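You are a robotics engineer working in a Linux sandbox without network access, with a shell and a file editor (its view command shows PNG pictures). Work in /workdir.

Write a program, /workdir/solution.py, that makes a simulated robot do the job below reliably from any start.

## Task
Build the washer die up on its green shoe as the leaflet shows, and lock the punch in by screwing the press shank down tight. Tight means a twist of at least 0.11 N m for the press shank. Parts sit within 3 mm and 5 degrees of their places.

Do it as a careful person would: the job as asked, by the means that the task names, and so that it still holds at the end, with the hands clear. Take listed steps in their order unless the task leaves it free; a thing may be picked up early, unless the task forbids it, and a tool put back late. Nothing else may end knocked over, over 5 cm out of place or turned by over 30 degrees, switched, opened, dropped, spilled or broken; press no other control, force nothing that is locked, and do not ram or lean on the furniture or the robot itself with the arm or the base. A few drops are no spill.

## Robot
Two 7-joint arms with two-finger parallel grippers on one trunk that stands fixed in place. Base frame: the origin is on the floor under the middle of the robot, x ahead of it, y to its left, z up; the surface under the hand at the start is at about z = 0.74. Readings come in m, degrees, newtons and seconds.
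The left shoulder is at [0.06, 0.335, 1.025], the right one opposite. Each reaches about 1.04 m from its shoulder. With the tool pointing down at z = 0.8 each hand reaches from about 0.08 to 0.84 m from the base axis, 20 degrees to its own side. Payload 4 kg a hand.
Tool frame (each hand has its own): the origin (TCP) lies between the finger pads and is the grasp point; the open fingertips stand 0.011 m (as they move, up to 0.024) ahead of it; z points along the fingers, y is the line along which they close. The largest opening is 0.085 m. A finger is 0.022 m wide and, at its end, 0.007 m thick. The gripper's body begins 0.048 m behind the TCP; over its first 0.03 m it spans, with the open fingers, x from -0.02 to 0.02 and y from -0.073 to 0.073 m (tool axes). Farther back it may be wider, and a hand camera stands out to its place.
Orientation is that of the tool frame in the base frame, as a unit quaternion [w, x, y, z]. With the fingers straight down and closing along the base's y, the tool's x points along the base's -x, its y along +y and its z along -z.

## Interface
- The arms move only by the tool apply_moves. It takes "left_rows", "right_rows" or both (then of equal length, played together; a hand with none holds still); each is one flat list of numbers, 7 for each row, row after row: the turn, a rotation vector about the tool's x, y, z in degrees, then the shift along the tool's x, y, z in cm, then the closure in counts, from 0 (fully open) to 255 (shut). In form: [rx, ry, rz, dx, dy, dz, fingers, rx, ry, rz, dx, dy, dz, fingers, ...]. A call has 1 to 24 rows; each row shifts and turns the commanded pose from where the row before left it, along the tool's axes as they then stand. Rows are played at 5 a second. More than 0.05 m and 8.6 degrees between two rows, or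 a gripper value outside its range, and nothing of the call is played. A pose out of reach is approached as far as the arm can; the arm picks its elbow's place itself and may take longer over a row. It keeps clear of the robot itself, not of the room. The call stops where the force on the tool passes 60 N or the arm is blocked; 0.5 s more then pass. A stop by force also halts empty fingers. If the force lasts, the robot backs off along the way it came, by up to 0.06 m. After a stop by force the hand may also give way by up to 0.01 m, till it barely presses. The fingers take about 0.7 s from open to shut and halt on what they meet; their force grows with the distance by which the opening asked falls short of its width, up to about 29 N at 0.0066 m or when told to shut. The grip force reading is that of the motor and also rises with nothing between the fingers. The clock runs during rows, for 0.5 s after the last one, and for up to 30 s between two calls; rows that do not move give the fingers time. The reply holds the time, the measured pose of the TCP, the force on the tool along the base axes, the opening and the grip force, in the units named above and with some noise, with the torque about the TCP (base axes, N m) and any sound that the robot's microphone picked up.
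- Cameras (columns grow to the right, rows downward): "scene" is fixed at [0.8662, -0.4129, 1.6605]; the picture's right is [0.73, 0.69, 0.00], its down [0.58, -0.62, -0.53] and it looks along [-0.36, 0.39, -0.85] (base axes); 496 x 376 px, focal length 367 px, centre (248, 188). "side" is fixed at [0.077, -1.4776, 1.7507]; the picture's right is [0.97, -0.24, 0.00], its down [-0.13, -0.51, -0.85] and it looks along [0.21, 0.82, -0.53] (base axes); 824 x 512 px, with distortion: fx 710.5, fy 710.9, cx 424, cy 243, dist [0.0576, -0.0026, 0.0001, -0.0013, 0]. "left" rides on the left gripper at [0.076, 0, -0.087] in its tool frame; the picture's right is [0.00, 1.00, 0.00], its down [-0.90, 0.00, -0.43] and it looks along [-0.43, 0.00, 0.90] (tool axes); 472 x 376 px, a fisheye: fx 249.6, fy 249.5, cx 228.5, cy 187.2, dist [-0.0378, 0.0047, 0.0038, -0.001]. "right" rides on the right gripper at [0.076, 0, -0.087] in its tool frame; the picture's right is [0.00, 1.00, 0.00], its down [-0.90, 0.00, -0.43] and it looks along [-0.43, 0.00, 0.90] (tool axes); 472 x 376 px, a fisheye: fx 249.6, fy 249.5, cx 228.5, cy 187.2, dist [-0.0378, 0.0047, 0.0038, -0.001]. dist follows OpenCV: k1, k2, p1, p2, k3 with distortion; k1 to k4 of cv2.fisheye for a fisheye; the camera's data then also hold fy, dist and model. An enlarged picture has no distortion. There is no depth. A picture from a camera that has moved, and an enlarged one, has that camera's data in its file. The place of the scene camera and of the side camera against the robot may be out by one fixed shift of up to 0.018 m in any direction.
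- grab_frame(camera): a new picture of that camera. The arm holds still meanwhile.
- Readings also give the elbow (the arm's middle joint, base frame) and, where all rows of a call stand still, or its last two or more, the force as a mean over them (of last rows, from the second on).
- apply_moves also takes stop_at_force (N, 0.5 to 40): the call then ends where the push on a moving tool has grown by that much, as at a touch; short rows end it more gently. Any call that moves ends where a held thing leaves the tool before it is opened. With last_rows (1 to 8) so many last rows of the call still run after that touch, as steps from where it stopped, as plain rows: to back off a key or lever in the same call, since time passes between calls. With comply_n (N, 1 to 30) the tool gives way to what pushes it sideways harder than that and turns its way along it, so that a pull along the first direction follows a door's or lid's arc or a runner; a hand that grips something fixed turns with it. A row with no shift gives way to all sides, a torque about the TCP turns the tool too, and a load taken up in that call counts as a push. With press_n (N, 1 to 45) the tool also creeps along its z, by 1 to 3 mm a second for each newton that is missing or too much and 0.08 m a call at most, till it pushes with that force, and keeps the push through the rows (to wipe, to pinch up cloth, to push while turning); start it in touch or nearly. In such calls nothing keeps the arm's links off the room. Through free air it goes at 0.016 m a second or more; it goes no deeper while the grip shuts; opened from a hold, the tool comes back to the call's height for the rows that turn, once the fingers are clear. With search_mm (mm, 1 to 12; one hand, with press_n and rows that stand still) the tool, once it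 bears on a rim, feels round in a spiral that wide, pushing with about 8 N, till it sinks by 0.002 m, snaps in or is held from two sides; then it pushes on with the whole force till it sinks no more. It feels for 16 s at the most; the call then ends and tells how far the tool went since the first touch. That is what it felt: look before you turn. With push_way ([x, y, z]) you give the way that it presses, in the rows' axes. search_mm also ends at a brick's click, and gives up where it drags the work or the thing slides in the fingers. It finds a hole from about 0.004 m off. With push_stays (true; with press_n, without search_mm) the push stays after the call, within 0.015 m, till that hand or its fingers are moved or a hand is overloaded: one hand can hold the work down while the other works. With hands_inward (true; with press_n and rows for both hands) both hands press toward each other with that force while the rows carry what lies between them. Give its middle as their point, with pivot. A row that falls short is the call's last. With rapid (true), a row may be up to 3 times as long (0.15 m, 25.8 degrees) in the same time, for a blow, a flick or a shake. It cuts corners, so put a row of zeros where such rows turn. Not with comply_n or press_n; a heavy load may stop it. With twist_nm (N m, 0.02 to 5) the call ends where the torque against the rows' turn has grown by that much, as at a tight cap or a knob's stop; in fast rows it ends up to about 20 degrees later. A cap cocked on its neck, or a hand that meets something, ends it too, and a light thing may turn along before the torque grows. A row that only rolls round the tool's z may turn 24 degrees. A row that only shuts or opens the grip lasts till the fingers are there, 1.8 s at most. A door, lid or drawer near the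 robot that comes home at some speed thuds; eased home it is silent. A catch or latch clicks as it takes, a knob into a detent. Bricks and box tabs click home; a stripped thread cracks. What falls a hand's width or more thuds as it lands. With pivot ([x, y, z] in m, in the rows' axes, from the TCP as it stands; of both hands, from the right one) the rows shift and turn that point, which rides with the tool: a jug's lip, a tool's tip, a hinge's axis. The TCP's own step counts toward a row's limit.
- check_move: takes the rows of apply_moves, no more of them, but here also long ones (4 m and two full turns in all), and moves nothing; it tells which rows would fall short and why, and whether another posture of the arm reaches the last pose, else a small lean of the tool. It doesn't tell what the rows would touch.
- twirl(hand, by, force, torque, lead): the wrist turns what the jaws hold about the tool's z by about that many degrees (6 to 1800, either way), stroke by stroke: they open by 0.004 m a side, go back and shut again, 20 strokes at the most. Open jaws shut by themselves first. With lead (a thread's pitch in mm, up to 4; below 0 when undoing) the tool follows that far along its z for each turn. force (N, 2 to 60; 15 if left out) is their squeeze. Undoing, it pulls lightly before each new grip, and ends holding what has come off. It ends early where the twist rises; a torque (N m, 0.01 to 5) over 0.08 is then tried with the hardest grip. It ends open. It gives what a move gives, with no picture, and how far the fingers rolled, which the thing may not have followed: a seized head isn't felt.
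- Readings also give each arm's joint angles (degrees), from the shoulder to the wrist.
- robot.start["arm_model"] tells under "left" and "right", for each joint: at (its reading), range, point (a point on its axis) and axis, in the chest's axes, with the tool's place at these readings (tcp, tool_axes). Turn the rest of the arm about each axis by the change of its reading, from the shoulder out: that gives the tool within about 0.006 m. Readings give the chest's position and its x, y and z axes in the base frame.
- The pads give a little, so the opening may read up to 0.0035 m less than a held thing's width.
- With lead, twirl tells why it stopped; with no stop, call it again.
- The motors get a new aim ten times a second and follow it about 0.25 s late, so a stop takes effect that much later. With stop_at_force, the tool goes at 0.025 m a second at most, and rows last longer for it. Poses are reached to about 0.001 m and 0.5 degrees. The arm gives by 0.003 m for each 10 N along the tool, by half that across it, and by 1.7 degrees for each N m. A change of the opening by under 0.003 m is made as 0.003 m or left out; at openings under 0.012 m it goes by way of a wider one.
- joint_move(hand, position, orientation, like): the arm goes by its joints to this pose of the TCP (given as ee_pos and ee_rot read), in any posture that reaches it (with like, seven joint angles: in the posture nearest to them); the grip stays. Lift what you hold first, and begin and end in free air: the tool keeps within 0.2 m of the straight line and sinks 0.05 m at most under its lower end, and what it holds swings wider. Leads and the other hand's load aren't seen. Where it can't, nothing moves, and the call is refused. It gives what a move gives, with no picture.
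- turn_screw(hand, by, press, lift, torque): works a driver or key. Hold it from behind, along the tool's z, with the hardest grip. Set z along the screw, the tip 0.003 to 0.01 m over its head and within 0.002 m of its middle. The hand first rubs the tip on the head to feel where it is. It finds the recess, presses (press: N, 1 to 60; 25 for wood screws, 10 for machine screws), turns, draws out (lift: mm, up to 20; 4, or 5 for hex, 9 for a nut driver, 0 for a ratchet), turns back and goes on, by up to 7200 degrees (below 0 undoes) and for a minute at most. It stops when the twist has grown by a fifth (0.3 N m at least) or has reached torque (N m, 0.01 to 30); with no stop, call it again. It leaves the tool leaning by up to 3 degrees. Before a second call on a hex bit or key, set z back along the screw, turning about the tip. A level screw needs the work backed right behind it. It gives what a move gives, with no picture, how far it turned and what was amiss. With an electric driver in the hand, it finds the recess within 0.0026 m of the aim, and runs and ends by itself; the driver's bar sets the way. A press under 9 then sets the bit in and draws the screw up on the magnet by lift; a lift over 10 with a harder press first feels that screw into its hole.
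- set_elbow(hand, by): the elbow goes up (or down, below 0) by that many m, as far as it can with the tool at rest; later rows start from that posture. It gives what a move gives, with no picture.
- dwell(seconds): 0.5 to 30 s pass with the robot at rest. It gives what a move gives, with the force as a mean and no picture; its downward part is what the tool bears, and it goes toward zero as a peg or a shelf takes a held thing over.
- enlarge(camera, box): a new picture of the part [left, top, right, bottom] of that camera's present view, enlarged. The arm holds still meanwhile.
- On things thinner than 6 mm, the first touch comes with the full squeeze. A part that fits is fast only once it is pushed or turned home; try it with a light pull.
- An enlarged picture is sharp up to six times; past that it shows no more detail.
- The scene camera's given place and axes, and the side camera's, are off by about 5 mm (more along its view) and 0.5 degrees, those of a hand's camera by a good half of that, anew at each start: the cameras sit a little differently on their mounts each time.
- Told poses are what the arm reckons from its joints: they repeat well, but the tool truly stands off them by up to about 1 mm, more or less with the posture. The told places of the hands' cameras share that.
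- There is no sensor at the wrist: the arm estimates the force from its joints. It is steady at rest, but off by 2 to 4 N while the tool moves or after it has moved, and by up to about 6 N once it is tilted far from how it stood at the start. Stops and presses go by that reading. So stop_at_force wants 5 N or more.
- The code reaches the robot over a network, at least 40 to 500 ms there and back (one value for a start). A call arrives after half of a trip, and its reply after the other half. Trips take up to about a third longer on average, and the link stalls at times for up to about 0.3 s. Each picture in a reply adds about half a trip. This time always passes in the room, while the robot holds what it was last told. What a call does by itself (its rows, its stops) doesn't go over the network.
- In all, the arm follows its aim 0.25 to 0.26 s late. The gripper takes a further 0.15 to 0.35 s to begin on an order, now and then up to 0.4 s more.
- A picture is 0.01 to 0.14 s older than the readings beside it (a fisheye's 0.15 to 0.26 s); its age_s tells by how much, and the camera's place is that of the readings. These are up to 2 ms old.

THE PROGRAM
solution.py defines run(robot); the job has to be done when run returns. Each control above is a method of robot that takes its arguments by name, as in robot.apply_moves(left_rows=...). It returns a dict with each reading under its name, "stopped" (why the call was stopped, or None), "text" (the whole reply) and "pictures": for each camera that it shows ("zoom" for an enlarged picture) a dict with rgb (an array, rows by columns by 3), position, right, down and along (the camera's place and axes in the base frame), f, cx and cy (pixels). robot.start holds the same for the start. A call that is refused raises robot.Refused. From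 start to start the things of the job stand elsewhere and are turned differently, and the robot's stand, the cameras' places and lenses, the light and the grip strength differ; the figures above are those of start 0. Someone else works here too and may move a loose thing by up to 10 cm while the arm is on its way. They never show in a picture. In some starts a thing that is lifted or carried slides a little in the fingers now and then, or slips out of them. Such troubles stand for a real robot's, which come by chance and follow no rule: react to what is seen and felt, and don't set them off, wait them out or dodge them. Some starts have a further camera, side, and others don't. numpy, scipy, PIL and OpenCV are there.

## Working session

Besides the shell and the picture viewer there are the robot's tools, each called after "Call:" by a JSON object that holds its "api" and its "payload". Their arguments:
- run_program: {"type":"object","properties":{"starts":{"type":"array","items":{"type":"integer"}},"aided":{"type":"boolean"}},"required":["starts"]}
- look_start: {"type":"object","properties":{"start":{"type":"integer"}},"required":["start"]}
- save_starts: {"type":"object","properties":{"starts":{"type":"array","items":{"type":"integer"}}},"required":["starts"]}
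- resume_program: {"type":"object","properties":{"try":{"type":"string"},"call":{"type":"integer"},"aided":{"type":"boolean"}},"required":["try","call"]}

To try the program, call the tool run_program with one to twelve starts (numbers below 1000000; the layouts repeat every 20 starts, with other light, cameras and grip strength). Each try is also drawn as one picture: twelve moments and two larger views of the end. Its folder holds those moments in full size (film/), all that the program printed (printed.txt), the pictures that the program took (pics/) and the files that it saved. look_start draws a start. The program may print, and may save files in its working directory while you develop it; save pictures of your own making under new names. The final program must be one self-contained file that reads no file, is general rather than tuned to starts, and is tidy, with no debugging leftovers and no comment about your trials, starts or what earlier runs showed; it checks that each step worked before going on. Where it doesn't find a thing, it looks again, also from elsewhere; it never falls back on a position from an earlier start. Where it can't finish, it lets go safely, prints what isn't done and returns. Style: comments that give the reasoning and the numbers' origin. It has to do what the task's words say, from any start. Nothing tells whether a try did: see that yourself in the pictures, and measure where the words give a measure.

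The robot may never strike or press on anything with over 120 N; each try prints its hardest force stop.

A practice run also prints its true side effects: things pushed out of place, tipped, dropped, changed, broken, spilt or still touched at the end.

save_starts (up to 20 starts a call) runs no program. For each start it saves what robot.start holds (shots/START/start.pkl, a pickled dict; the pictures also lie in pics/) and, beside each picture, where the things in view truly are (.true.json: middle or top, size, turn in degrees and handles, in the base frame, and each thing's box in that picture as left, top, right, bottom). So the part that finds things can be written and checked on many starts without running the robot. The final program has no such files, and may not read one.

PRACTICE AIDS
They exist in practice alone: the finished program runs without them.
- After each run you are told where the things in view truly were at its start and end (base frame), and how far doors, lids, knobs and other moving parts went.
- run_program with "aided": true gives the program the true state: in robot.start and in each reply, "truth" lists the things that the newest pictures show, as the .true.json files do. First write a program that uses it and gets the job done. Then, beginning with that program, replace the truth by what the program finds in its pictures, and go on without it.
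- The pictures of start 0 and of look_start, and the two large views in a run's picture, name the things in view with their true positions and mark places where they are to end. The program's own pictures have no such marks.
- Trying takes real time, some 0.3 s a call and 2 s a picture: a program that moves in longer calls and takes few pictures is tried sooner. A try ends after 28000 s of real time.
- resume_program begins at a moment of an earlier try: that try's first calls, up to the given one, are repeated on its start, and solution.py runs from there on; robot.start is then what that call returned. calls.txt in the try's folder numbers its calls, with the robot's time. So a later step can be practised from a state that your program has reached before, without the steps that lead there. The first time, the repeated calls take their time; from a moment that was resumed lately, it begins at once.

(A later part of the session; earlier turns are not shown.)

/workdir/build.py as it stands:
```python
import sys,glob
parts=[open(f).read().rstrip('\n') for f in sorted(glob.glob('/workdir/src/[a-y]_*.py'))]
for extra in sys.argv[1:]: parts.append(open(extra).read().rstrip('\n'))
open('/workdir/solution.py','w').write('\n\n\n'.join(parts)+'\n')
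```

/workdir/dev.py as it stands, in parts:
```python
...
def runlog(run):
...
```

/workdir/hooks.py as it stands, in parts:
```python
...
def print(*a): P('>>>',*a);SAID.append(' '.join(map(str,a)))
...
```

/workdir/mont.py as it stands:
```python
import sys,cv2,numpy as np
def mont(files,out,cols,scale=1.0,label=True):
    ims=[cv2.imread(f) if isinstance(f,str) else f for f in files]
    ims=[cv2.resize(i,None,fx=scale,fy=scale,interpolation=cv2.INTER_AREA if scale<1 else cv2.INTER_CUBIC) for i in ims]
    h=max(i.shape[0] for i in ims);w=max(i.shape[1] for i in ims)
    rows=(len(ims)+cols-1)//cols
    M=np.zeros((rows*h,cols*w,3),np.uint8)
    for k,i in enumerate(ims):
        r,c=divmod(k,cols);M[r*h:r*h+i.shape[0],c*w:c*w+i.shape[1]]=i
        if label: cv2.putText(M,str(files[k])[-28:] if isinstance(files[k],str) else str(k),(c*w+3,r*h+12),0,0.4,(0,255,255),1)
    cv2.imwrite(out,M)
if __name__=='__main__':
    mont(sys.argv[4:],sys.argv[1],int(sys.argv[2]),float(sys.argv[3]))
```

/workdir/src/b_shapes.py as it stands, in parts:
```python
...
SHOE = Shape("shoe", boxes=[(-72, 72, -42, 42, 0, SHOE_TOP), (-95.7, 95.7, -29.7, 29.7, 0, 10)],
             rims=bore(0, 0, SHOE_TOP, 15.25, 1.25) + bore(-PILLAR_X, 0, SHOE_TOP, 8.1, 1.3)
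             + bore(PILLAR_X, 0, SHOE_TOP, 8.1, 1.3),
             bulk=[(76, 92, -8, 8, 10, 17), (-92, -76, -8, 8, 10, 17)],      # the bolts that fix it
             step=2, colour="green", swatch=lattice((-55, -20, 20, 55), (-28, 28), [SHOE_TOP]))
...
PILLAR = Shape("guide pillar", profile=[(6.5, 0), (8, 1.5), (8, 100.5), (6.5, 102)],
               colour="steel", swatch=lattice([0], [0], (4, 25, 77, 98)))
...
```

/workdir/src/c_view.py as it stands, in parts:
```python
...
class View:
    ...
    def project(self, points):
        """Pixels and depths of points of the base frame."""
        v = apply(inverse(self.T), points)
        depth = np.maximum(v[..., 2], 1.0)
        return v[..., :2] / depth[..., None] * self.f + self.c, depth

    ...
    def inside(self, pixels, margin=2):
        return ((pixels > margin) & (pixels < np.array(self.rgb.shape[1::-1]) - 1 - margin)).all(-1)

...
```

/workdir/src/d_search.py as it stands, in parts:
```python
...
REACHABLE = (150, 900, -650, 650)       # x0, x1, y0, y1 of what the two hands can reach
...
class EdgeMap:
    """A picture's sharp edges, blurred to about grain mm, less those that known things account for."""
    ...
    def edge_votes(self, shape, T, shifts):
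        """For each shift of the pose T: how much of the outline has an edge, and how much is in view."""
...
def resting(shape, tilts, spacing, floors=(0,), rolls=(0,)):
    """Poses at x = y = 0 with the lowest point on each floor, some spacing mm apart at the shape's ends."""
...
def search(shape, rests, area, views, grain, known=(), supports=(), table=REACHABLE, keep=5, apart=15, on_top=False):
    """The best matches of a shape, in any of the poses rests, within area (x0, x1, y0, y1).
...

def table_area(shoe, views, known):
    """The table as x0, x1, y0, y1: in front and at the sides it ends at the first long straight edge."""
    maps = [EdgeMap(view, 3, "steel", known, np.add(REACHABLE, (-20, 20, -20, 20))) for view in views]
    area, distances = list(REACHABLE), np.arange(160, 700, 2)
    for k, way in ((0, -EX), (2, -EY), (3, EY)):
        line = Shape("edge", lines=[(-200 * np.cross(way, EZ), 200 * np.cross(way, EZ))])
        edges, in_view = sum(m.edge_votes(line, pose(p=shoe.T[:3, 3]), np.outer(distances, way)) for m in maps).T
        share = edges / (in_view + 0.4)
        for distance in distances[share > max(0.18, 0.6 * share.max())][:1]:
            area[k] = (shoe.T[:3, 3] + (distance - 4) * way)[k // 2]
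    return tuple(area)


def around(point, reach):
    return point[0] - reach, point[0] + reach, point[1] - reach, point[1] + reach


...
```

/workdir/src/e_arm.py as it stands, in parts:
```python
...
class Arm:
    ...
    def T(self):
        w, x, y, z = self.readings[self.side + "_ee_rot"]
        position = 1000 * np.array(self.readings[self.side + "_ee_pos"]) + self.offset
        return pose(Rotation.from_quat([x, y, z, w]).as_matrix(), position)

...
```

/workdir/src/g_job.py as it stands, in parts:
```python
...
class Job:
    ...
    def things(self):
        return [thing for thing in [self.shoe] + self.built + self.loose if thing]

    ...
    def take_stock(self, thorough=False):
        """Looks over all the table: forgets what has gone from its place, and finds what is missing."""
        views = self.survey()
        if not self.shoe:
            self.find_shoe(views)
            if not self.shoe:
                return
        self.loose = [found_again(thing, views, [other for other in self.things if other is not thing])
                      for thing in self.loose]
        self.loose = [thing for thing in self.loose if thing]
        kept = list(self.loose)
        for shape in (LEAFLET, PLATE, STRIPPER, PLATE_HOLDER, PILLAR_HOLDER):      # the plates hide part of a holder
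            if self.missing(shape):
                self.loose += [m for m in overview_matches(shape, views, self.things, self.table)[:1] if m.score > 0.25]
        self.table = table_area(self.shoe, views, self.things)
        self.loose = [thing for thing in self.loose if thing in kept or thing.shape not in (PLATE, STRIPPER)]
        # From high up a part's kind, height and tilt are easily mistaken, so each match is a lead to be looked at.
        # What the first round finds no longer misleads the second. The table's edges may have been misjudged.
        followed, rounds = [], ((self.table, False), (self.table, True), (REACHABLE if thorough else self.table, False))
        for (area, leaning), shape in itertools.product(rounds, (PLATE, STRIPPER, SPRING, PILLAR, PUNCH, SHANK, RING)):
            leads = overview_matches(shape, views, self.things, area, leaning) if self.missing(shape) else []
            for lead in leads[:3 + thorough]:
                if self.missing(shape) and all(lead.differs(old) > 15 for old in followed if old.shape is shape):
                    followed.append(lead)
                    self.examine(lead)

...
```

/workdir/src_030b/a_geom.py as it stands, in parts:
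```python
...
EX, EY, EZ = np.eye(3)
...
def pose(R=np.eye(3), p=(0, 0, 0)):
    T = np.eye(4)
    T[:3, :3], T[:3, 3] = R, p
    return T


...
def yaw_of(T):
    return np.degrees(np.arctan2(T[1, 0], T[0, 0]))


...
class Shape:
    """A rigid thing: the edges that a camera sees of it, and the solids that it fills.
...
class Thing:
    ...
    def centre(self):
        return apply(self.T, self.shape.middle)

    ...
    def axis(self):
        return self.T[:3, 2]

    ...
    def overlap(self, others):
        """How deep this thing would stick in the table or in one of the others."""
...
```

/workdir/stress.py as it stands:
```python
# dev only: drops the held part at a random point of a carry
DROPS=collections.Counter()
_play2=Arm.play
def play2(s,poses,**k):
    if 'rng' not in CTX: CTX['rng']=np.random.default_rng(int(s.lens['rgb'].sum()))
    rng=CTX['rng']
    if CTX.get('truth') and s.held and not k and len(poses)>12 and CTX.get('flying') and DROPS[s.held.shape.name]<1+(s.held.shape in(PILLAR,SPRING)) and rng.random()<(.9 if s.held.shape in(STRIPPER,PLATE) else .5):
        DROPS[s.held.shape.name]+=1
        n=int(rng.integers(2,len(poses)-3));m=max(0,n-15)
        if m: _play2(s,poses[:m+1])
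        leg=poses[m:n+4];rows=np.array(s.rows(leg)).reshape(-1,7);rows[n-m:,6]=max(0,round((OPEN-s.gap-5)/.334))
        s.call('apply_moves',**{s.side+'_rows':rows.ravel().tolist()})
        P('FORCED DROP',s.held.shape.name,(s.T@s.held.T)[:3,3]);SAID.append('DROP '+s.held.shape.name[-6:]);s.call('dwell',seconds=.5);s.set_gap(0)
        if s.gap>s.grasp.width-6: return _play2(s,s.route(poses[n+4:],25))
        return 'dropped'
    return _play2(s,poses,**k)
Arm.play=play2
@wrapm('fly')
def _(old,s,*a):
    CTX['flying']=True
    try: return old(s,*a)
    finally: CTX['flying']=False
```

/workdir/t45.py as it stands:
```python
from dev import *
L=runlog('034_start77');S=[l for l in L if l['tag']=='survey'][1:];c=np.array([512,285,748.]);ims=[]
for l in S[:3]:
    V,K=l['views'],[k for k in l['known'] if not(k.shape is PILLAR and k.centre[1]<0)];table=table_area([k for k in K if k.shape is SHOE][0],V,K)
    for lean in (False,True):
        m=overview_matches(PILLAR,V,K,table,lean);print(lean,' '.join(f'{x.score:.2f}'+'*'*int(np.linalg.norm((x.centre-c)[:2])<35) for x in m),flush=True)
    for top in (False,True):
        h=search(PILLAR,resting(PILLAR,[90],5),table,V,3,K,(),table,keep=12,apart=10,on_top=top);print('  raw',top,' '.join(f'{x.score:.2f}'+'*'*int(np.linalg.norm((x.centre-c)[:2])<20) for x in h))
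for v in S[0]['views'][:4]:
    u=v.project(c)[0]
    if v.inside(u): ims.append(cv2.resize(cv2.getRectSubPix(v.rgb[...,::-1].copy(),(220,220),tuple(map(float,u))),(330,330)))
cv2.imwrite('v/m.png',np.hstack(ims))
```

```bash
cd /workdir && cat dev.py; cat > t46.py <<'E'
from dev import *
L=runlog('034_start77');S=[l for l in L if l['tag']=='survey'][1:];c=np.array([512,285,748.])
l=S[0];V,K=l['views'],[k for k in l['known'] if not(k.shape is PILLAR and k.centre[1]<0)]
for k in K: print(k.shape.name,k.centre.round(0),round(yaw_of(k.T)),k.axis.round(2),round(k.score or 0,2))
table=table_area([k for k in K if k.shape is SHOE][0],V,K);print(table)
ims=[]
for v in V:
    u=v.project(c)[0]
    if v.inside(u):
        ims.append(cv2.resize(cv2.getRectSubPix(v.rgb[...,::-1].copy(),(220,220),tuple(map(float,u))),(440,440)))
print(len(ims))
cv2.imwrite('v/m.png',np.hstack(ims))
for KK,nm in ((K,'known'),([],'none')):
    h=search(PILLAR,resting(PILLAR,[90],5),around(c,30),V,3,KK,(),table,keep=6,apart=5)
    for x in h: print(nm,round(x.score,2),x.centre.round(0),x.axis.round(2),round(x.overlap(K),1))
E
OMP_NUM_THREADS=1 python3 t46.py; tail -30 runs/034_start77/log.txt
```

```text
import pickle,glob,numpy as np,cv2,time,sys
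from mont import mont
for f in sorted(glob.glob('/workdir/src/[a-y]_*.py')): exec(compile(open(f).read(),f,'exec'),globals())
np.set_printoptions(precision=2,suppress=True,linewidth=170)
def load(s):
    d=sorted(glob.glob(f'/workdir/runs/00[4-6]_start{s}'))[-1]; return pickle.load(open(d+'/log.pkl','rb'))
STARTS=[17]+[s for s in range(20,40) if s!=37]
def draw(view,things,scale=2,others=(),txt='',crop=None):
    im=cv2.resize(view.rgb[...,::-1].copy(),None,fx=scale,fy=scale,interpolation=cv2.INTER_CUBIC)
    for t in things:
        p,_=view.outline(t.shape,t.T,others)
        if len(p):
          for u in view.project(p)[0]: cv2.circle(im,tuple(int(x) for x in np.round(((u+.5)*scale-.5)*16)),12,(0,255,0),-1,cv2.LINE_AA,4)
    if crop is not None:
        u=view.project(things[0].points())[0]*scale; a=np.maximum(u.min(0)-crop,0).astype(int); b=(u.max(0)+crop).astype(int); im=im[a[1]:b[1],a[0]:b[0]].copy()
    cv2.putText(im,txt,(3,16),0,.55,(0,255,255),1)
    return im
def fitdims(build,d0,sets,iters=4,reach=0.8,verbose=True,ms=None):
    """sets: list of [T,views,sigma]; alternates pose fits and a joint step of dims + poses"""
    d=dict(d0);keys=list(d)
    for it in range(iters):
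        S=build(**d);H=np.eye(len(keys))*1e-1;g=np.zeros(len(keys))
        Ss=[build(**{**d,k:d[k]+1e-4}) for k in keys]
        for st in sets:
            st[0]=fit(S,st[0],st[1],st[2],reaches=(2.5,1.5,reach),mount_sigma=ms).T
            Js=[];es=[];ws=[]
            for v in st[1]:
                eye=apply(inverse(st[0]),v.T[:3,3]); p,t=S.outline(eye); P=apply(st[0],p);ok=v.shows(P)
                if ok.sum()<6: continue
                n,off,cl,dep=v.find_edges(P,t@st[0][:3,:3].T,reach); u=v.project(P)[0];px=dep/v.f
                cols=[]
                for S2 in Ss:
                    p2,_=S2.outline(eye)
                    cols.append(((v.project(apply(st[0],p2))[0]-u)*n).sum(1)/1e-4*px if len(p2)==len(p) and np.abs(p2-p).max()<.01 else np.zeros(len(p)))
                for k in range(6):
                    e=np.zeros(6);e[k]=1e-4
                    cols.append(((v.project(apply(nudged(st[0],e),p))[0]-u)*n).sum(1)/1e-4*px)
                if ms is not None:
                  for k in range(6):
                    v.mount[k]+=1e-5;cols.append(((v.project(P)[0]-u)*n).sum(1)/1e-5*px);v.mount[k]-=1e-5
                Js.append(np.array(cols).T[ok]);es.append((off*px)[ok]);ws.append((cl/(1+(off*px/(reach/2))**2)**2/(0.09+px**2))[ok])
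            if not Js: continue
            J=np.vstack(Js);e=np.concatenate(es);w=np.concatenate(ws);n=len(keys)
            A=J.T@(J*w[:,None]);b=J.T@(w*e);pr=(np.array(st[2])*[1,1,1,.0175,.0175,.0175])**-2.
            if ms is not None:
                pm=(np.array(ms)*[1,1,1,.0175,.0175,.0175])**-2.;pr=np.r_[pr,pm];b[-6:]-=pm*st[1][0].mount
            A[n:,n:]+=np.diag(pr)
            K=A[:n,n:]@np.linalg.inv(A[n:,n:]);H+=A[:n,:n]-K@A[n:,:n];g+=b[:n]-K@b[n:]
        s=np.linalg.solve(H,g)
        for k,x in zip(keys,s): d[k]+=x
    if verbose: print({k:round(float(x),2) for k,x in d.items()})
    return d
def shoe0():
    L,W,H,s,rp,rh,cp,ch=72,42,26,46,15.25,8.1,1.25,1.3
    rims=[(0,0,H,rp+cp,H),(0,0,H-cp,rp,H)]+[r for x in(-s,s) for r in ((x,0,H,rh+ch,H),(x,0,H-ch,rh,H))]
    return Shape('shoe',boxes=[(-L,L,-W,W,0,H),(-95.7,95.7,-29.7,29.7,0,10)],rims=rims)
def calib0(V,zs=10):
    S=shoe0();v=V[0];im=v.smooth;mask=((im[...,1]>1.15*im[...,0])&(im[...,1]>.95*im[...,2])).astype(np.uint8)
    n,lab,st,c=cv2.connectedComponentsWithStats(mask);k=1+np.argmax(st[1:,4])
    r=v.T[:3,:3]@np.r_[(c[k]-v.c)/v.f,1];p=v.T[:3,3]+r*(760-v.T[2,3])/r[2]
    T=fit(S,pose(turn(EZ,90),[p[0],p[1],740]),V[:1],[10,10,.1,.01,.01,5],reaches=(8,5,3,2)).T
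    return fit(S,T,V,[10,10,zs,.01,.01,5],reaches=(6,4,3,2,1.4,1,.7,.5),mount_sigma=[2,2,3.5,.3,.3,.3])
def rect(v,o,ex,ey,w,h,ppm=6,grid=10):
    xs=(np.arange(int(w*ppm))/ppm-w/2);ys=(np.arange(int(h*ppm))/ppm-h/2)
    P=o+xs[None,:,None]*np.array(ex)+ys[:,None,None]*np.array(ey)
    u=v.project(P)[0].astype(np.float32)
    im=cv2.remap(v.rgb[...,::-1].copy(),u,None,cv2.INTER_CUBIC); ov=im.copy()
    for k in range(-40,41):
        x=int(round((k*grid+w/2)*ppm));y=int(round((k*grid+h/2)*ppm))
        cv2.line(ov,(x,0),(x,9999),(255,255,0),1);cv2.line(ov,(0,y),(9999,y),(255,255,0),1)
        cv2.putText(im,str(k*grid),(x+2,10),0,.35,(0,255,255));cv2.putText(im,str(k*grid),(0,y-2),0,.35,(0,255,255))
    return cv2.addWeighted(im,.8,ov,.2,0)
def data(s):
    L=load(s);C=pickle.load(open('/workdir/cal.pkl','rb'))[s]
    for l in L[:-1]: l['v']=View(l['pic'],C[l['h']][0].copy())
    return L,C
def truth(L,name): return [t for t in L[-1]['T'] if t['name']==name]
SH={v.name:v for v in list(globals().values()) if isinstance(v,Shape)}
def world(s):
    L=load(s);M,K=pickle.load(open(f'/workdir/v/w{s}.pkl','rb'))
    for l in L[:-1]: l['v']=mkview(l,M)
    return L,[Thing(SH[n],T) for n,T in K]

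def mkview(l,M): return View(l['pic'],M[l['h']],np.zeros(3),[Thing(fingers(round(l['gap']*1000)),pose(l['pose'][1],l['pose'][0]*1000))])
def runlog(run):
    d=sorted(glob.glob(f'/workdir/runs/{run}*'))[0]; L=pickle.load(open(d+'/log.pkl','rb'))
    th=lambda ts:[Thing(SH[n],T,s) for n,T,s in ts]
    for l in L:
        V=[]
        for v in l['views']:
            w=View.__new__(View); w.rgb=cv2.imdecode(v['rgb'],1); w.told=v['told'];w.f=v['f'];w.c=v['c'];w.mount=v['mount'];w.offset=np.zeros(3);w.screens=[Thing(fingers(g),T) for g,T in v['screens']]
            V.append(w)
        l['views']=V
        for k in ('guesses','known','r','held'):
            if k in l: l[k]=th(l[k])
    return L
shoe [576.  99. 753.] 90 [0. 0. 1.] 1.0
die ring [576.  99. 767.] 90 [0. 0. 1.] 1.0
guide pillar [576.  53. 796.] 90 [0. 0. 1.] 1.0
leaflet [896. 273. 871.] -100 [ 0.42 -0.08  0.91] 0.62
plate holder [ 518. -146.  763.] -80 [ 0. -0.  1.] 0.62
pillar holder [586. 352. 760.] -97 [-0. -0.  1.] 0.68
die spring [556. -22. 756.] 0 [ 0.01 -0.    1.  ] 0.75
die spring [706. 116. 756.] 0 [ 0.01 -0.    1.  ] 0.71
piercing punch [797. -34. 775.] 0 [ 0. -0.  1.] 0.67
punch plate [ 518. -147.  775.] 100 [ 0. -0.  1.] 0.61
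(np.float64(371.80081532738325), 900, np.float64(-452.73232200517583), np.float64(271.26767799482417))
4
[3970.3]   close(2) guide pillar at [ 433.6 -220.8  761.6] tilt 90.7 score 0.39 err [-141.4 -274.8  -34.4] true tilt 0 from [ 426.5 -204.1  761. ] 15s
[4010.2]   close(4) guide pillar at [ 433.4 -220.6  759.9] tilt 89.8 score 0.32 err [-141.6 -274.6  -36.1] true tilt 0 from [ 433.6 -220.8  761.6] 22s
[4053.1]   close(4) guide pillar at [ 425.4 -199.6  760. ] tilt 89.9 score 0.39 err [-149.6 -253.6  -36. ] true tilt 0 from [ 433.4 -220.6  759.9] 23s
[4053.1] PLAN none guide pillar at [ 425.4 -199.6  760. ] tilt 89.9 score 0.39 err [-149.6 -253.6  -36. ] true tilt 0
[4053.1] DRAG None 1s
[4053.1] >>> Trying again: there is no way to take hold of the guide pillar.
[4095.5]   close(2) guide pillar at [ 425.7 -200.   759.8] tilt 90.2 score 0.47 err [-149.3 -254.   -36.2] true tilt 0 from [ 425.4 -199.6  760. ] 13s
[4095.5] PLAN none guide pillar at [ 425.7 -200.   759.8] tilt 90.2 score 0.47 err [-149.3 -254.   -36.2] true tilt 0
[4095.5] DRAG None 1s
[4095.5] >>> Trying again: there is no way to take hold of the guide pillar.
[4133.8]   close(2) guide pillar at [ 414.2 -191.3  780.2] tilt 89.7 score 0.42 err [-160.8 -245.3  -15.8] true tilt 0 from [ 425.7 -200.   759.8] 14s
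[4163.4]   close(4) guide pillar at [ 417.2 -190.   773.7] tilt 89.7 score 0.19 err [-157.8 -244.   -22.3] true tilt 0 from [ 414.2 -191.3  780.2] 23s
[4196.6]   close(4) guide pillar at [ 419.9 -195.6  811.9] tilt 178.2 score 0.26 err [-155.1 -249.6   15.9] true tilt 0 from [ 417.2 -190.   773.7] 24s
[4196.6] SURVEY
[4268.4]  overview guide pillar: False [ 407. -139.  790.] 0.37 [656. 389. 802.] 0.34 [646. 302. 804.] 0.32 3s
[4282.3]   close(2) guide pillar at [ 440.6 -132.2  762.3] tilt 87.0 score 0.42 err [-134.4 -186.2  -33.7] true tilt 0 from [ 407.3 -138.7  790.2] 15s
[4310.0]   close(4) guide pillar at [ 440.1 -131.2  764.3] tilt 83.9 score 0.18 err [-134.9 -185.2  -31.7] true tilt 0 from [ 440.6 -132.2  762.3] 24s
[4348.2]   close(4) guide pillar at [ 448.3 -131.5  760.4] tilt 90.5 score 0.29 err [-126.7 -185.5  -35.6] true tilt 0 from [ 440.1 -131.2  764.3] 25s
[4385.1]   close(2) guide pillar at [657.2 360.4 812.3] tilt 38.8 score 0.35 err [144.2  72.4  64.3] true tilt 90 from [655.8 388.9 801.7] 15s
[4416.1]   close(4) guide pillar at [657.2 354.7 819.2] tilt 38.9 score 0.15 err [144.2  66.7  71.2] true tilt 90 from [657.2 360.4 812.3] 23s
[4454.8]   close(2) guide pillar at [616.8 327.9 762.9] tilt 84.7 score 0.23 err [103.8  39.9  14.9] true tilt 90 from [646.2 301.7 803.7] 13s
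[4475.8]   close(4) guide pillar at [609.8 334.6 760.8] tilt 89.9 score 0.35 err [96.8 46.6 12.8] true tilt 90 from [616.8 327.9 762.9] 30s
[4475.8] PLAN none guide pillar at [609.8 334.6 760.8] tilt 89.9 score 0.35 err [96.8 46.6 12.8] true tilt 90
[4475.8] DRAG ('left', array([609.8, 334.6, 792.8]), array([-10. , -79.4,   0. ])) 0s
[4522.9]    SHORT left goal [600.  254.8 788. ] at [601.7 273.4 775.7] tw 0.2 33 [-12.  54. -32.  84.  32.  52. -20.] {'press_n': 6}
[4535.2]   close(2) guide pillar at [560.9 277.6 750.1] tilt 86.7 score 0.35 err [48.9 -7.4  2.1] true tilt 90 from [599.8 255.3 760.8] 13s
[4568.7]   close(4) guide pillar at [534.6 288.2 747.7] tilt 88.0 score 0.31 err [22.6  3.2 -0.3] true tilt 90 from [560.9 277.6 750.1] 23s
[4600.8]   close(4) guide pillar at [513.3 285.5 747.7] tilt 89.8 score 0.57 err [ 1.3  0.5 -0.3] true tilt 90 from [534.6 288.2 747.7] 7s
[4600.8] >>> Stopped, as the guide pillar could not be fitted. Parts not fitted: guide pillar, stripper plate, die spring, die spring, punch plate, piercing punch, press shank. The press shank is not known to be tight.
[4611.9] >>> END t=4612 cpu=2708
```

```bash
cd /workdir && cat > t47.py <<'E'
from dev import *
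L=runlog('034_start77');S=[l for l in L if l['tag']=='survey']
for l in S[:6]:
    V,K=l['views'],l['known']
    sh=[k for k in K if k.shape is SHOE]
    if not sh: print('no shoe');continue
    shoe=sh[0]
    maps = [EdgeMap(view, 3, "steel", K, np.add(REACHABLE, (-20, 20, -20, 20))) for view in V]
    distances=np.arange(160,700,2)
    for k, way in ((0, -EX), (2, -EY), (3, EY)):
        line = Shape("edge", lines=[(-200 * np.cross(way, EZ), 200 * np.cross(way, EZ))])
        edges, in_view = sum(m.edge_votes(line, pose(p=shoe.T[:3, 3]), np.outer(distances, way)) for m in maps).T
        share = edges / (in_view + 0.4)
        pk=[i for i in range(1,len(share)-1) if share[i]>=share[i-1] and share[i]>share[i+1] and share[i]>.1]
        print(k,[(int((shoe.T[:3,3]+distances[i]*way)[k//2]),round(float(share[i]),2)) for i in pk])
    print(np.round(table_area(shoe,V,K)))
V=S[1]['views']
cv2.imwrite('v/m.png',np.hstack([cv2.resize(v.rgb[...,::-1].copy(),(440,440)) for v in V[:4]]))
E
OMP_NUM_THREADS=1 python3 t47.py; grep -h -i "table" runs/03[1-4]*/log.txt | head
```

```text
no shoe
0 [(367, 0.59), (179, 0.5)]
2 [(-458, 0.4)]
3 [(281, 0.27)]
[ 372.  900. -453.  271.]
0 [(365, 0.72), (321, 0.14), (317, 0.15)]
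2 [(-458, 0.35), (-462, 0.3)]
3 [(285, 0.26)]
[ 372.  900. -453.  271.]
0 [(365, 0.66), (293, 0.11), (185, 0.43)]
2 [(-458, 0.36)]
3 [(283, 0.33)]
[ 372.  900. -453.  273.]
0 [(367, 0.58), (179, 0.53)]
2 [(-458, 0.38), (-462, 0.35)]
3 [(281, 0.29)]
[ 372.  900. -453.  271.]
0 [(365, 0.73), (317, 0.15)]
2 [(-458, 0.35), (-462, 0.3)]
3 [(285, 0.28)]
[ 372.  900. -453.  271.]
```

View /workdir/v/m.png

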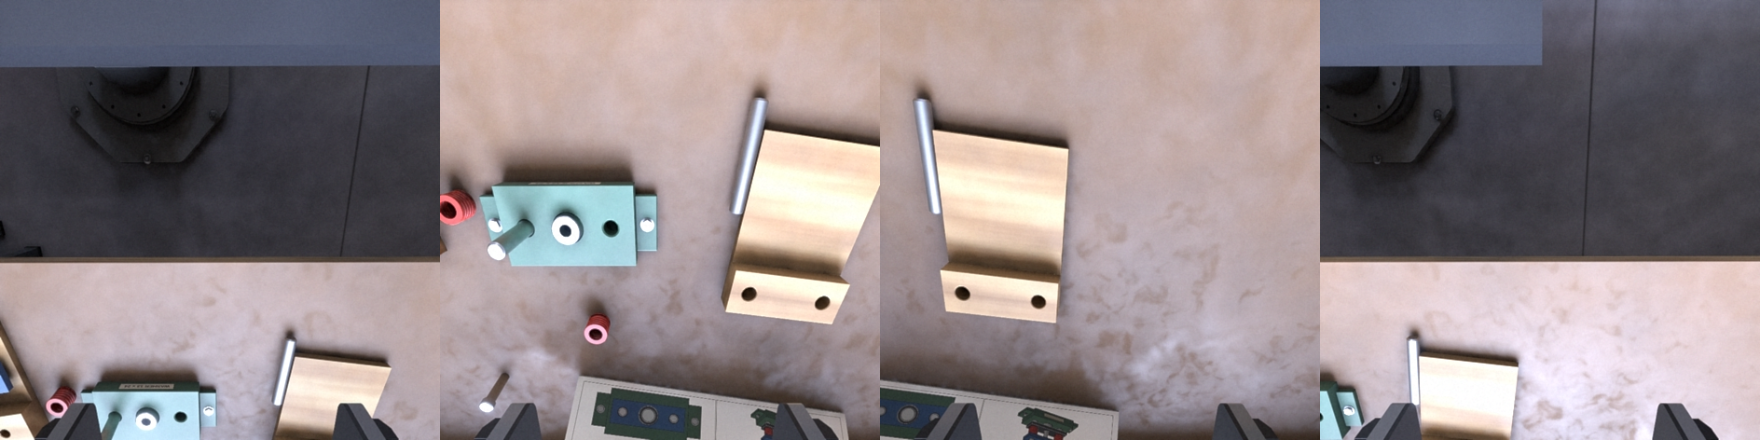

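```bash
cd /workdir && cat > t48.py <<'E'
from dev import *
import os
def prof(shoe,V,K):
    maps = [EdgeMap(view, 3, "steel", K, np.add(REACHABLE, (-20, 20, -20, 20))) for view in V]
    distances=np.arange(160,700,2);out=[]
    for k, way in ((0, -EX), (2, -EY), (3, EY)):
        sh=[]
        for a,b in ((-200,200),(-200,-67),(-67,67),(67,200)):
            ax=np.abs(np.cross(way, EZ))
            line = Shape("edge", lines=[(a*ax, b*ax)])
            edges, in_view = sum(m.edge_votes(line, pose(p=shoe.T[:3, 3]), np.outer(distances, way)) for m in maps).T
            sh.append(edges / (in_view + 0.4))
        share=sh[0]
        d=distances[share > max(0.18, 0.6 * share.max())][:1]
        if len(d):
            i=int(np.where(distances==d[0])[0][0]); j=i+share[i:i+6].argmax()
            out.append(f"{int((shoe.T[:3,3]+distances[j]*way)[k//2]):5d} {share[j]:.2f} [{' '.join(f'{s[max(0,j-2):j+3].max():.2f}' for s in sh[1:])}]")
        else: out.append(f"  --- {share.max():.2f} "+' '*16)
    return ' | '.join(out)
runs=sorted(glob.glob('runs/03[1-4]_start*'))[int(sys.argv[1])::2]
for r in runs:
    if not os.path.exists(r+'/log.pkl'): continue
    L=runlog(os.path.basename(r));S=[l for l in L if l['tag']=='survey']
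    K=None
    for l in L:
        if 'known' in l and any(k.shape is SHOE for k in l['known']) and l['tag']!='survey': K=l['known'];break
    for n,l in enumerate(S[:3]):
        KK=l['known'] if n else K
        sh=[k for k in KK if k.shape is SHOE]
        if sh: print(os.path.basename(r),n,prof(sh[0],l['views'],KK),flush=True)
E
(OMP_NUM_THREADS=1 python3 t48.py 0 > v/o0.txt 2>&1 &  OMP_NUM_THREADS=1 python3 t48.py 1 > v/o1.txt 2>&1; wait); sort v/o0.txt v/o1.txt
```

```text
033_start64 0   319 0.35 [0.18 0.34 0.59] |  -561 0.32 [0.39 0.30 0.27] |   --- 0.09                 
033_start64 1   313 0.48 [0.52 0.49 0.49] |  -559 0.35 [0.40 0.36 0.27] |   --- 0.07                 
033_start64 2   315 0.68 [0.63 0.65 0.74] |  -559 0.33 [0.41 0.40 0.19] |   --- 0.03                 
033_start69 0   269 0.35 [0.60 0.36 0.29] |  -558 0.31 [0.38 0.31 0.27] |   --- 0.12                 
033_start69 1   265 0.66 [0.68 0.68 0.61] |  -560 0.34 [0.39 0.34 0.31] |   --- 0.05                 
033_start69 2   265 0.70 [0.75 0.69 0.67] |  -558 0.30 [0.32 0.36 0.26] |   --- 0.05                 
033_start70 0   265 0.63 [0.65 0.63 0.61] |  -564 0.28 [0.34 0.29 0.22] |   --- 0.02                 
033_start70 1   265 0.65 [0.60 0.70 0.63] |  -558 0.32 [0.39 0.30 0.28] |   --- 0.04                 
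033_start70 2   265 0.62 [0.50 0.67 0.70] |  -558 0.26 [0.24 0.34 0.24] |   --- 0.02                 
033_start71 0   217 0.49 [0.54 0.53 0.59] |  -507 0.36 [0.41 0.37 0.32] |   --- 0.07                 
033_start71 1   215 0.61 [0.59 0.61 0.63] |  -507 0.36 [0.39 0.36 0.35] |   --- 0.03                 
033_start71 2   --- 0.03                  |  -507 0.32 [0.35 0.36 0.28] |   --- 0.02                 
033_start72 0   261 0.45 [0.28 0.39 0.68] |  -508 0.35 [0.41 0.34 0.33] |   --- 0.11                 
033_start73 0   215 0.39 [0.59 0.37 0.46] |  -222 0.21 [0.33 0.42 0.04] |   --- 0.04                 
033_start73 1   217 0.54 [0.63 0.57 0.63] |  -610 0.31 [0.36 0.30 0.29] |   --- 0.04                 
033_start73 2   --- 0.04                  |  -608 0.22 [0.00 0.11 0.33] |   --- 0.04                 
034_start69 0   269 0.34 [0.56 0.36 0.38] |  -558 0.31 [0.38 0.31 0.28] |   --- 0.12                 
034_start69 1   265 0.68 [0.67 0.74 0.60] |  -560 0.35 [0.40 0.35 0.32] |   --- 0.05                 
034_start69 2   265 0.70 [0.69 0.70 0.71] |  -560 0.31 [0.34 0.37 0.28] |   --- 0.05                 
034_start74 0   211 0.42 [0.60 0.47 0.19] |  -661 0.22 [0.00 0.12 0.33] |   --- 0.09                 
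034_start74 1   215 0.52 [0.56 0.60 0.52] |  -657 0.30 [0.39 0.32 0.21] |   --- 0.09                 
034_start74 2   --- 0.05                  |   --- 0.11                  |   --- 0.06                 
034_start75 0   315 0.68 [0.66 0.68 0.70] |  -613 0.25 [0.32 0.29 0.16] |   --- 0.09                 
034_start75 1   315 0.57 [0.55 0.59 0.57] |  -607 0.31 [0.36 0.33 0.24] |   --- 0.07                 
034_start75 2   315 0.73 [0.73 0.71 0.73] |  -613 0.26 [0.00 0.26 0.33] |   --- 0.04                 
034_start76 0   316 0.52 [0.61 0.52 0.68] |  -610 0.27 [0.38 0.31 0.13] |   --- 0.05                 
034_start76 1   314 0.55 [0.54 0.57 0.55] |  -608 0.28 [0.34 0.30 0.20] |   --- 0.03                 
034_start76 2   314 0.71 [0.74 0.71 0.68] |  -614 0.22 [0.00 0.23 0.30] |   --- 0.04                 
034_start77 0   367 0.66 [0.67 0.67 0.64] |  -456 0.37 [0.42 0.39 0.29] |   --- 0.07                 
034_start77 1   367 0.59 [0.60 0.53 0.63] |  -458 0.40 [0.50 0.44 0.20] |   281 0.27 [0.25 0.55 0.01]
034_start77 2   365 0.72 [0.74 0.72 0.71] |  -458 0.35 [0.42 0.36 0.30] |   285 0.26 [0.28 0.52 0.00]
034_start78 0   221 0.33 [0.49 0.38 0.57] |  -560 0.34 [0.41 0.35 0.29] |   --- 0.03                 
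034_start78 1   217 0.59 [0.62 0.63 0.57] |  -558 0.36 [0.41 0.35 0.34] |   --- 0.02                 
034_start78 2   --- 0.01                  |  -558 0.30 [0.20 0.37 0.29] |   --- 0.02                 
```

```bash
cd /workdir && sed -n 1,40p src/a_geom.py && cp -r src src_before_edge && cat > e1.py <<'E'
from ed import *
p='src/d_search.py';s=open(p).read()
a=s.index('def table_area(');b=s.index('def around(')
s=s[:a]+'''def table_area(shoe, views, known, area):
    """The table as x0, x1, y0, y1: in front and at the sides it ends at the first long straight edge.

    Where the views show no such edge, that of area is kept.
    """
    maps = [EdgeMap(view, 3, "steel", known, np.add(REACHABLE, (-20, 20, -20, 20))) for view in views]
    area, distances = list(area), np.arange(160, 700, 2)
    for k, way in ((0, -EX), (2, -EY), (3, EY)):
        ends = np.outer(np.linspace(-200, 200, 4), np.cross(way, EZ))
        thirds = [Shape("edge", lines=[third]) for third in zip(ends, ends[1:])]
        edges, in_view = np.array([sum(m.edge_votes(third, pose(p=shoe.T[:3, 3]), np.outer(distances, way))
                                       for m in maps) for third in thirds]).T
        # A holder's side or a lying pillar is straight too, but leaves a third of these 400 mm bare.
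        bare = (cv2.dilate(edges, np.ones((5, 1))) < 0.1 * in_view) & (in_view > 0.5)
        share = edges.mean(1) / (in_view.mean(1) + 0.4) * ~bare.any(1)
        for distance in distances[share > max(0.18, 0.6 * share.max())][:1]:
            area[k] = (shoe.T[:3, 3] + (distance - 4) * way)[k // 2]
    return tuple(area)


'''+s[b:]
open(p,'w').write(s)
p='src/g_job.py';s=open(p).read()
s=s.replace("table_area(self.shoe, views, self.things)","table_area(self.shoe, views, self.things, self.table)")
open(p,'w').write(s)
E
PYTHONPATH=. python3 e1.py; grep -n table_area hooks.py stress.py; ls runs/*/log.pkl | wc -l
cat > t49.py <<'E'
from dev import *
import os
s=open('src_before_edge/d_search.py').read();exec(s[s.index('def table_area('):s.index('def around(')].replace('table_area','old_area'))
runs=sorted(glob.glob('runs/0[23]?_start*'))[::-1][int(sys.argv[1])::2]
t0=time.time()
for r in runs:
    if not os.path.exists(r+'/log.pkl') or time.time()-t0>400: continue
    try: L=runlog(os.path.basename(r))
    except Exception as e: continue
    S=[l for l in L if l['tag']=='survey']
    K=None
    for l in L:
        if 'known' in l and any(k.shape is SHOE for k in l['known']) and l['tag']!='survey': K=l['known'];break
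    for n,l in enumerate(S[:3]):
        KK=l['known'] if n else K
        sh=[k for k in KK or [] if k.shape is SHOE]
        if sh:
            o,w=np.round(old_area(sh[0],l['views'],KK)),np.round(table_area(sh[0],l['views'],KK,REACHABLE))
            print(os.path.basename(r),n,o,w,'DIFF' if np.abs(o-w).max()>3 else '',flush=True)
E
(OMP_NUM_THREADS=1 python3 t49.py 0 > v/o0.txt 2>&1 &  OMP_NUM_THREADS=1 python3 t49.py 1 > v/o1.txt 2>&1; wait); cat v/o0.txt v/o1.txt | wc -l; sort v/o0.txt v/o1.txt | grep -v '\] $'; sort v/o0.txt v/o1.txt | grep ' 0 \[' | awk '{print $1, $(NF-4),$(NF-3),$(NF-2),$(NF-1),$NF}' | tail -40
```

```text
"""Builds the washer die up on its shoe and screws the press shank down tight.

The hand cameras survey the table. Each thing is found by laying a model of its outline on the pictures'
edges, first roughly from high up, then closely from two sides. The shoe serves to calibrate both cameras.

The parts go in in the leaflet's order. For each, the planner picks the arm and the pinch with the most room;
a part that can't go straight to its seat is first stood up on a free spot, or drawn into the open. A look at
the part in the fingers corrects the aim, and a touch ends the way down. The next step begins only when the
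part has been seen in its seat; one that has slipped or has been moved is looked for and taken again.

Lengths are in mm and angles in degrees. A pose is a 4 x 4 matrix, in the base frame unless noted otherwise.
"""

import collections
import contextlib
import functools
import itertools

import cv2
import numpy as np
from scipy.linalg import block_diag
from scipy.spatial.transform import Rotation

# ---------------------------------------------------------------- geometry

EX, EY, EZ = np.eye(3)


def unit(v):
    return v / np.maximum(np.linalg.norm(v, axis=-1, keepdims=True), 1e-12)


def turn(axis, degrees):
    return Rotation.from_rotvec(np.radians(degrees) * unit(np.asarray(axis, float))).as_matrix()


def pose(R=np.eye(3), p=(0, 0, 0)):
    T = np.eye(4)
    T[:3, :3], T[:3, 3] = R, p
    return T
104
131
020_start9 0 [ 275.  900. -272.  650.] [ 275.  900. -554.  650.] DIFF
023_start40 2 [ 318.  900. -602.  158.] [ 318.  900. -602.  650.] DIFF
026_start48 0 [ 271.  900. -500.  650.] [ 263.  900. -500.  650.] DIFF
029_start48 0 [ 272.  900. -501.  650.] [ 264.  900. -501.  650.] DIFF
033_start73 0 [ 224.  900. -216.  650.] [ 224.  900. -596.  650.] DIFF
033_start73 2 [ 150.  900. -604.  650.] [ 150.  900. -224.  650.] DIFF
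034_start77 1 [ 372.  900. -453.  271.] [ 372.  900. -453.  650.] DIFF
034_start77 2 [ 372.  900. -453.  271.] [ 372.  900. -453.  650.] DIFF
023_start44 [ 321. 900. -554. 650.]
023_start45 [ 217. 900. -556. 650.]
024_start0 [ 319. 900. -603. 650.]
024_start17 [ 371. 900. -452. 650.]
026_start46 [ 371. 900. -502. 650.]
026_start47 [ 226. 900. -554. 650.]
026_start48 263. 900. -500. 650.] DIFF
026_start49 [ 272. 900. -555. 650.]
026_start50 [ 271. 900. -550. 650.]
026_start51 [ 221. 900. -499. 650.]
029_start46 [ 370. 900. -502. 650.]
029_start48 264. 900. -501. 650.] DIFF
029_start54 [ 224. 900. -657. 650.]
029_start55 [ 323. 900. -600. 650.]
029_start56 [ 323. 900. -604. 650.]
029_start57 [ 373. 900. -454. 650.]
029_start58 [ 225. 900. -550. 650.]
029_start59 [ 322. 900. -600. 650.]
029_start60 [ 319. 900. -603. 650.]
029_start61 [ 369. 900. -508. 650.]
029_start62 [ 377. 900. -654. 650.]
029_start63 [ 228. 900. -597. 650.]
030_start49 [ 272. 900. -555. 650.]
030_start64 [ 324. 900. -556. 650.]
030_start65 [ 225. 900. -550. 650.]
030_start66 [ 371. 900. -497. 650.]
030_start67 [ 219. 900. -551. 650.]
030_start68 [ 273. 900. -504. 650.]
033_start64 [ 324. 900. -555. 650.]
033_start69 [ 275. 900. -552. 650.]
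033_start70 [ 272. 900. -561. 650.]
033_start71 [ 222. 900. -501. 650.]
033_start72 [ 266. 900. -502. 650.]
033_start73 224. 900. -596. 650.] DIFF
034_start69 [ 275. 900. -552. 650.]
034_start74 [ 217. 900. -657. 650.]
034_start75 [ 321. 900. -602. 650.]
034_start76 [ 323. 900. -605. 650.]
034_start77 [ 372. 900. -451. 650.]
034_start78 [ 225. 900. -554. 650.]
```

```bash
cd /workdir && cat > t50.py <<'E'
from dev import *
L=runlog('033_start73');l=[l for l in L if l['tag']=='survey'][2]
for k in l['known']: print(k.shape.name,k.centre.round(0),round(yaw_of(k.T)))
V=l['views']
cv2.imwrite('v/m.png',np.hstack([cv2.resize(v.rgb[...,::-1].copy(),(440,440)) for v in V[4:]]))
E
python3 t50.py
```

```text
shoe [426. -50. 753.] 90
die ring [426. -50. 767.] 90
guide pillar [426. -96. 796.] 90
guide pillar [426.  -4. 796.] 90
stripper plate [426. -50. 782.] 90
die spring [426. -96. 803.] 90
die spring [426.  -4. 803.] 90
leaflet [729. 122. 872.] -90
plate holder [ 400. -306.  762.] -90
pillar holder [354. 173. 760.] -79
piercing punch [ 540. -194.  775.] 0
press shank [ 524. -271.  758.] -88
```

View /workdir/v/m.png

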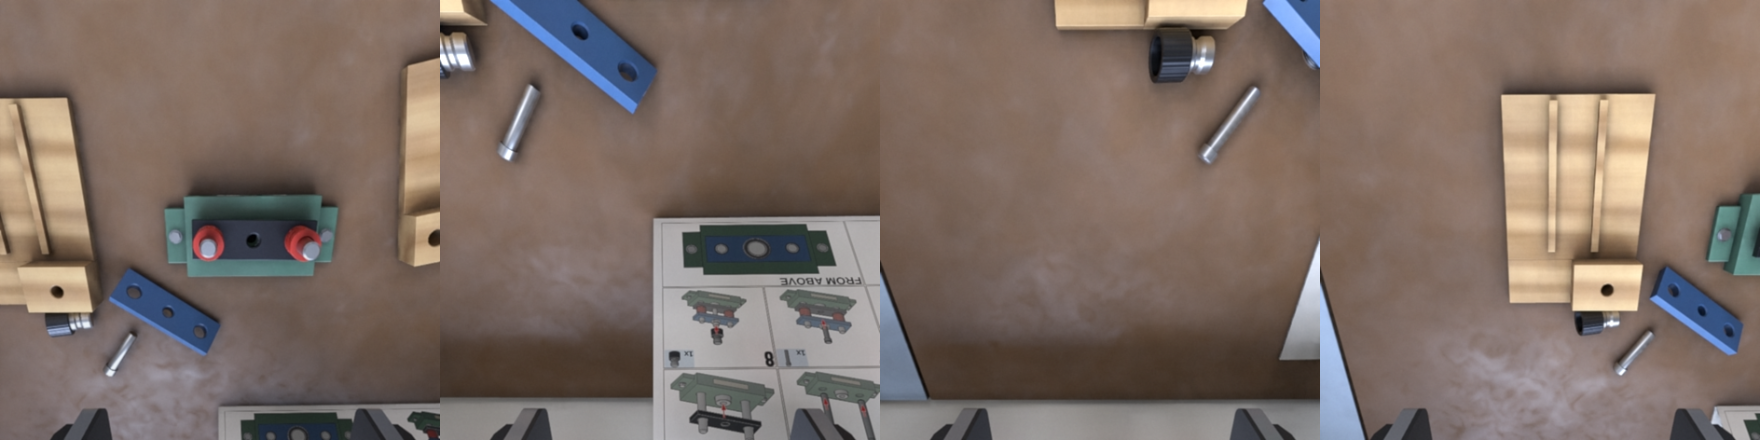

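```bash
cd /workdir && python3 - <<'E'
p='src/d_search.py';s=open(p).read()
old='''        share = edges.mean(1) / (in_view.mean(1) + 0.4) * ~bare.any(1)
'''
new='''        beyond = distances > max((thing.centre - shoe.centre) @ way for thing in known)
        share = edges.mean(1) / (in_view.mean(1) + 0.4) * (beyond & ~bare.any(1))
'''
assert old in s
s=s.replace(old,new)
old='''    """The table as x0, x1, y0, y1: in front and at the sides it ends at the first long straight edge.

    Where the views show no such edge, that of area is kept.
    """'''
new='''    """The table as x0, x1, y0, y1; a side that the views don't show stays as it is in area.

    In front and at the sides the table ends at the first long straight edge beyond the known things.
    """'''
assert old in s
s=s.replace(old,new)
open(p,'w').write(s)
E
(OMP_NUM_THREADS=1 python3 t49.py 0 > v/o0.txt 2>&1 &  OMP_NUM_THREADS=1 python3 t49.py 1 > v/o1.txt 2>&1; wait); cat v/o0.txt v/o1.txt | wc -l; sort v/o0.txt v/o1.txt | grep -v '\] $'
sed -i 's/table_area(\[k for k in K if k.shape is SHOE\]\[0\],V,K)/table_area([k for k in K if k.shape is SHOE][0],V,K,REACHABLE)/' t45.py; OMP_NUM_THREADS=1 python3 t45.py
```

```text
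131
020_start9 0 [ 275.  900. -272.  650.] [ 275.  900. -554.  650.] DIFF
023_start40 2 [ 318.  900. -602.  158.] [ 318.  900. -602.  650.] DIFF
026_start48 0 [ 271.  900. -500.  650.] [ 263.  900. -500.  650.] DIFF
029_start48 0 [ 272.  900. -501.  650.] [ 264.  900. -501.  650.] DIFF
033_start73 0 [ 224.  900. -216.  650.] [ 224.  900. -596.  650.] DIFF
034_start77 1 [ 372.  900. -453.  271.] [ 372.  900. -453.  650.] DIFF
034_start77 2 [ 372.  900. -453.  271.] [ 372.  900. -453.  650.] DIFF
False 0.34* 0.29 0.28 0.27 0.25 0.25 0.19* 0.09
True 0.40 0.36* 0.35
  raw False 0.34* 0.29 0.28* 0.25 0.25 0.25 0.24* 0.24 0.24* 0.22* 0.22* 0.22*
  raw True 0.44* 0.32 0.32* 0.32* 0.31* 0.30 0.29 0.29 0.29 0.27 0.27 0.26
False 0.43* 0.42 0.37 0.33 0.24
True 0.37* 0.32
  raw False 0.41* 0.30* 0.26* 0.24* 0.23* 0.22* 0.22 0.20 0.20* 0.20 0.19* 0.19*
  raw True 0.43* 0.32* 0.30* 0.26 0.26 0.25* 0.25 0.25* 0.25 0.24* 0.24 0.24
False 0.40* 0.34 0.33 0.27*
True 0.35*
  raw False 0.39* 0.30* 0.28* 0.27* 0.26 0.23* 0.22* 0.22* 0.20 0.20 0.19 0.19
  raw True 0.45* 0.31* 0.31* 0.28 0.27* 0.26 0.26 0.25 0.25* 0.24 0.24 0.23
```

```bash
cd /workdir && grep -l "Stopped" runs/03[34]*/log.txt; cat stress.py; awk 'length>120 {print FILENAME": "FNR}' src/*.py; python3 build.py hooks.py stress.py && python3 -c "import solution"
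```

```text
runs/033_start69/log.txt
runs/034_start69/log.txt
runs/034_start75/log.txt
runs/034_start77/log.txt
# dev only: drops the held part at a random point of a carry
DROPS=collections.Counter()
_play2=Arm.play
def play2(s,poses,**k):
    if 'rng' not in CTX: CTX['rng']=np.random.default_rng(int(s.lens['rgb'].sum()))
    rng=CTX['rng']
    if CTX.get('truth') and s.held and not k and len(poses)>12 and CTX.get('flying') and DROPS[s.held.shape.name]<1+(s.held.shape in(PILLAR,SPRING)) and rng.random()<(.9 if s.held.shape in(STRIPPER,PLATE) else .5):
        DROPS[s.held.shape.name]+=1
        n=int(rng.integers(2,len(poses)-3));m=max(0,n-15)
        if m: _play2(s,poses[:m+1])
        leg=poses[m:n+4];rows=np.array(s.rows(leg)).reshape(-1,7);rows[n-m:,6]=max(0,round((OPEN-s.gap-5)/.334))
        s.call('apply_moves',**{s.side+'_rows':rows.ravel().tolist()})
        P('FORCED DROP',s.held.shape.name,(s.T@s.held.T)[:3,3]);SAID.append('DROP '+s.held.shape.name[-6:]);s.call('dwell',seconds=.5);s.set_gap(0)
        if s.gap>s.grasp.width-6: return _play2(s,s.route(poses[n+4:],25))
        return 'dropped'
    return _play2(s,poses,**k)
Arm.play=play2
@wrapm('fly')
def _(old,s,*a):
    CTX['flying']=True
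    try: return old(s,*a)
    finally: CTX['flying']=False
```

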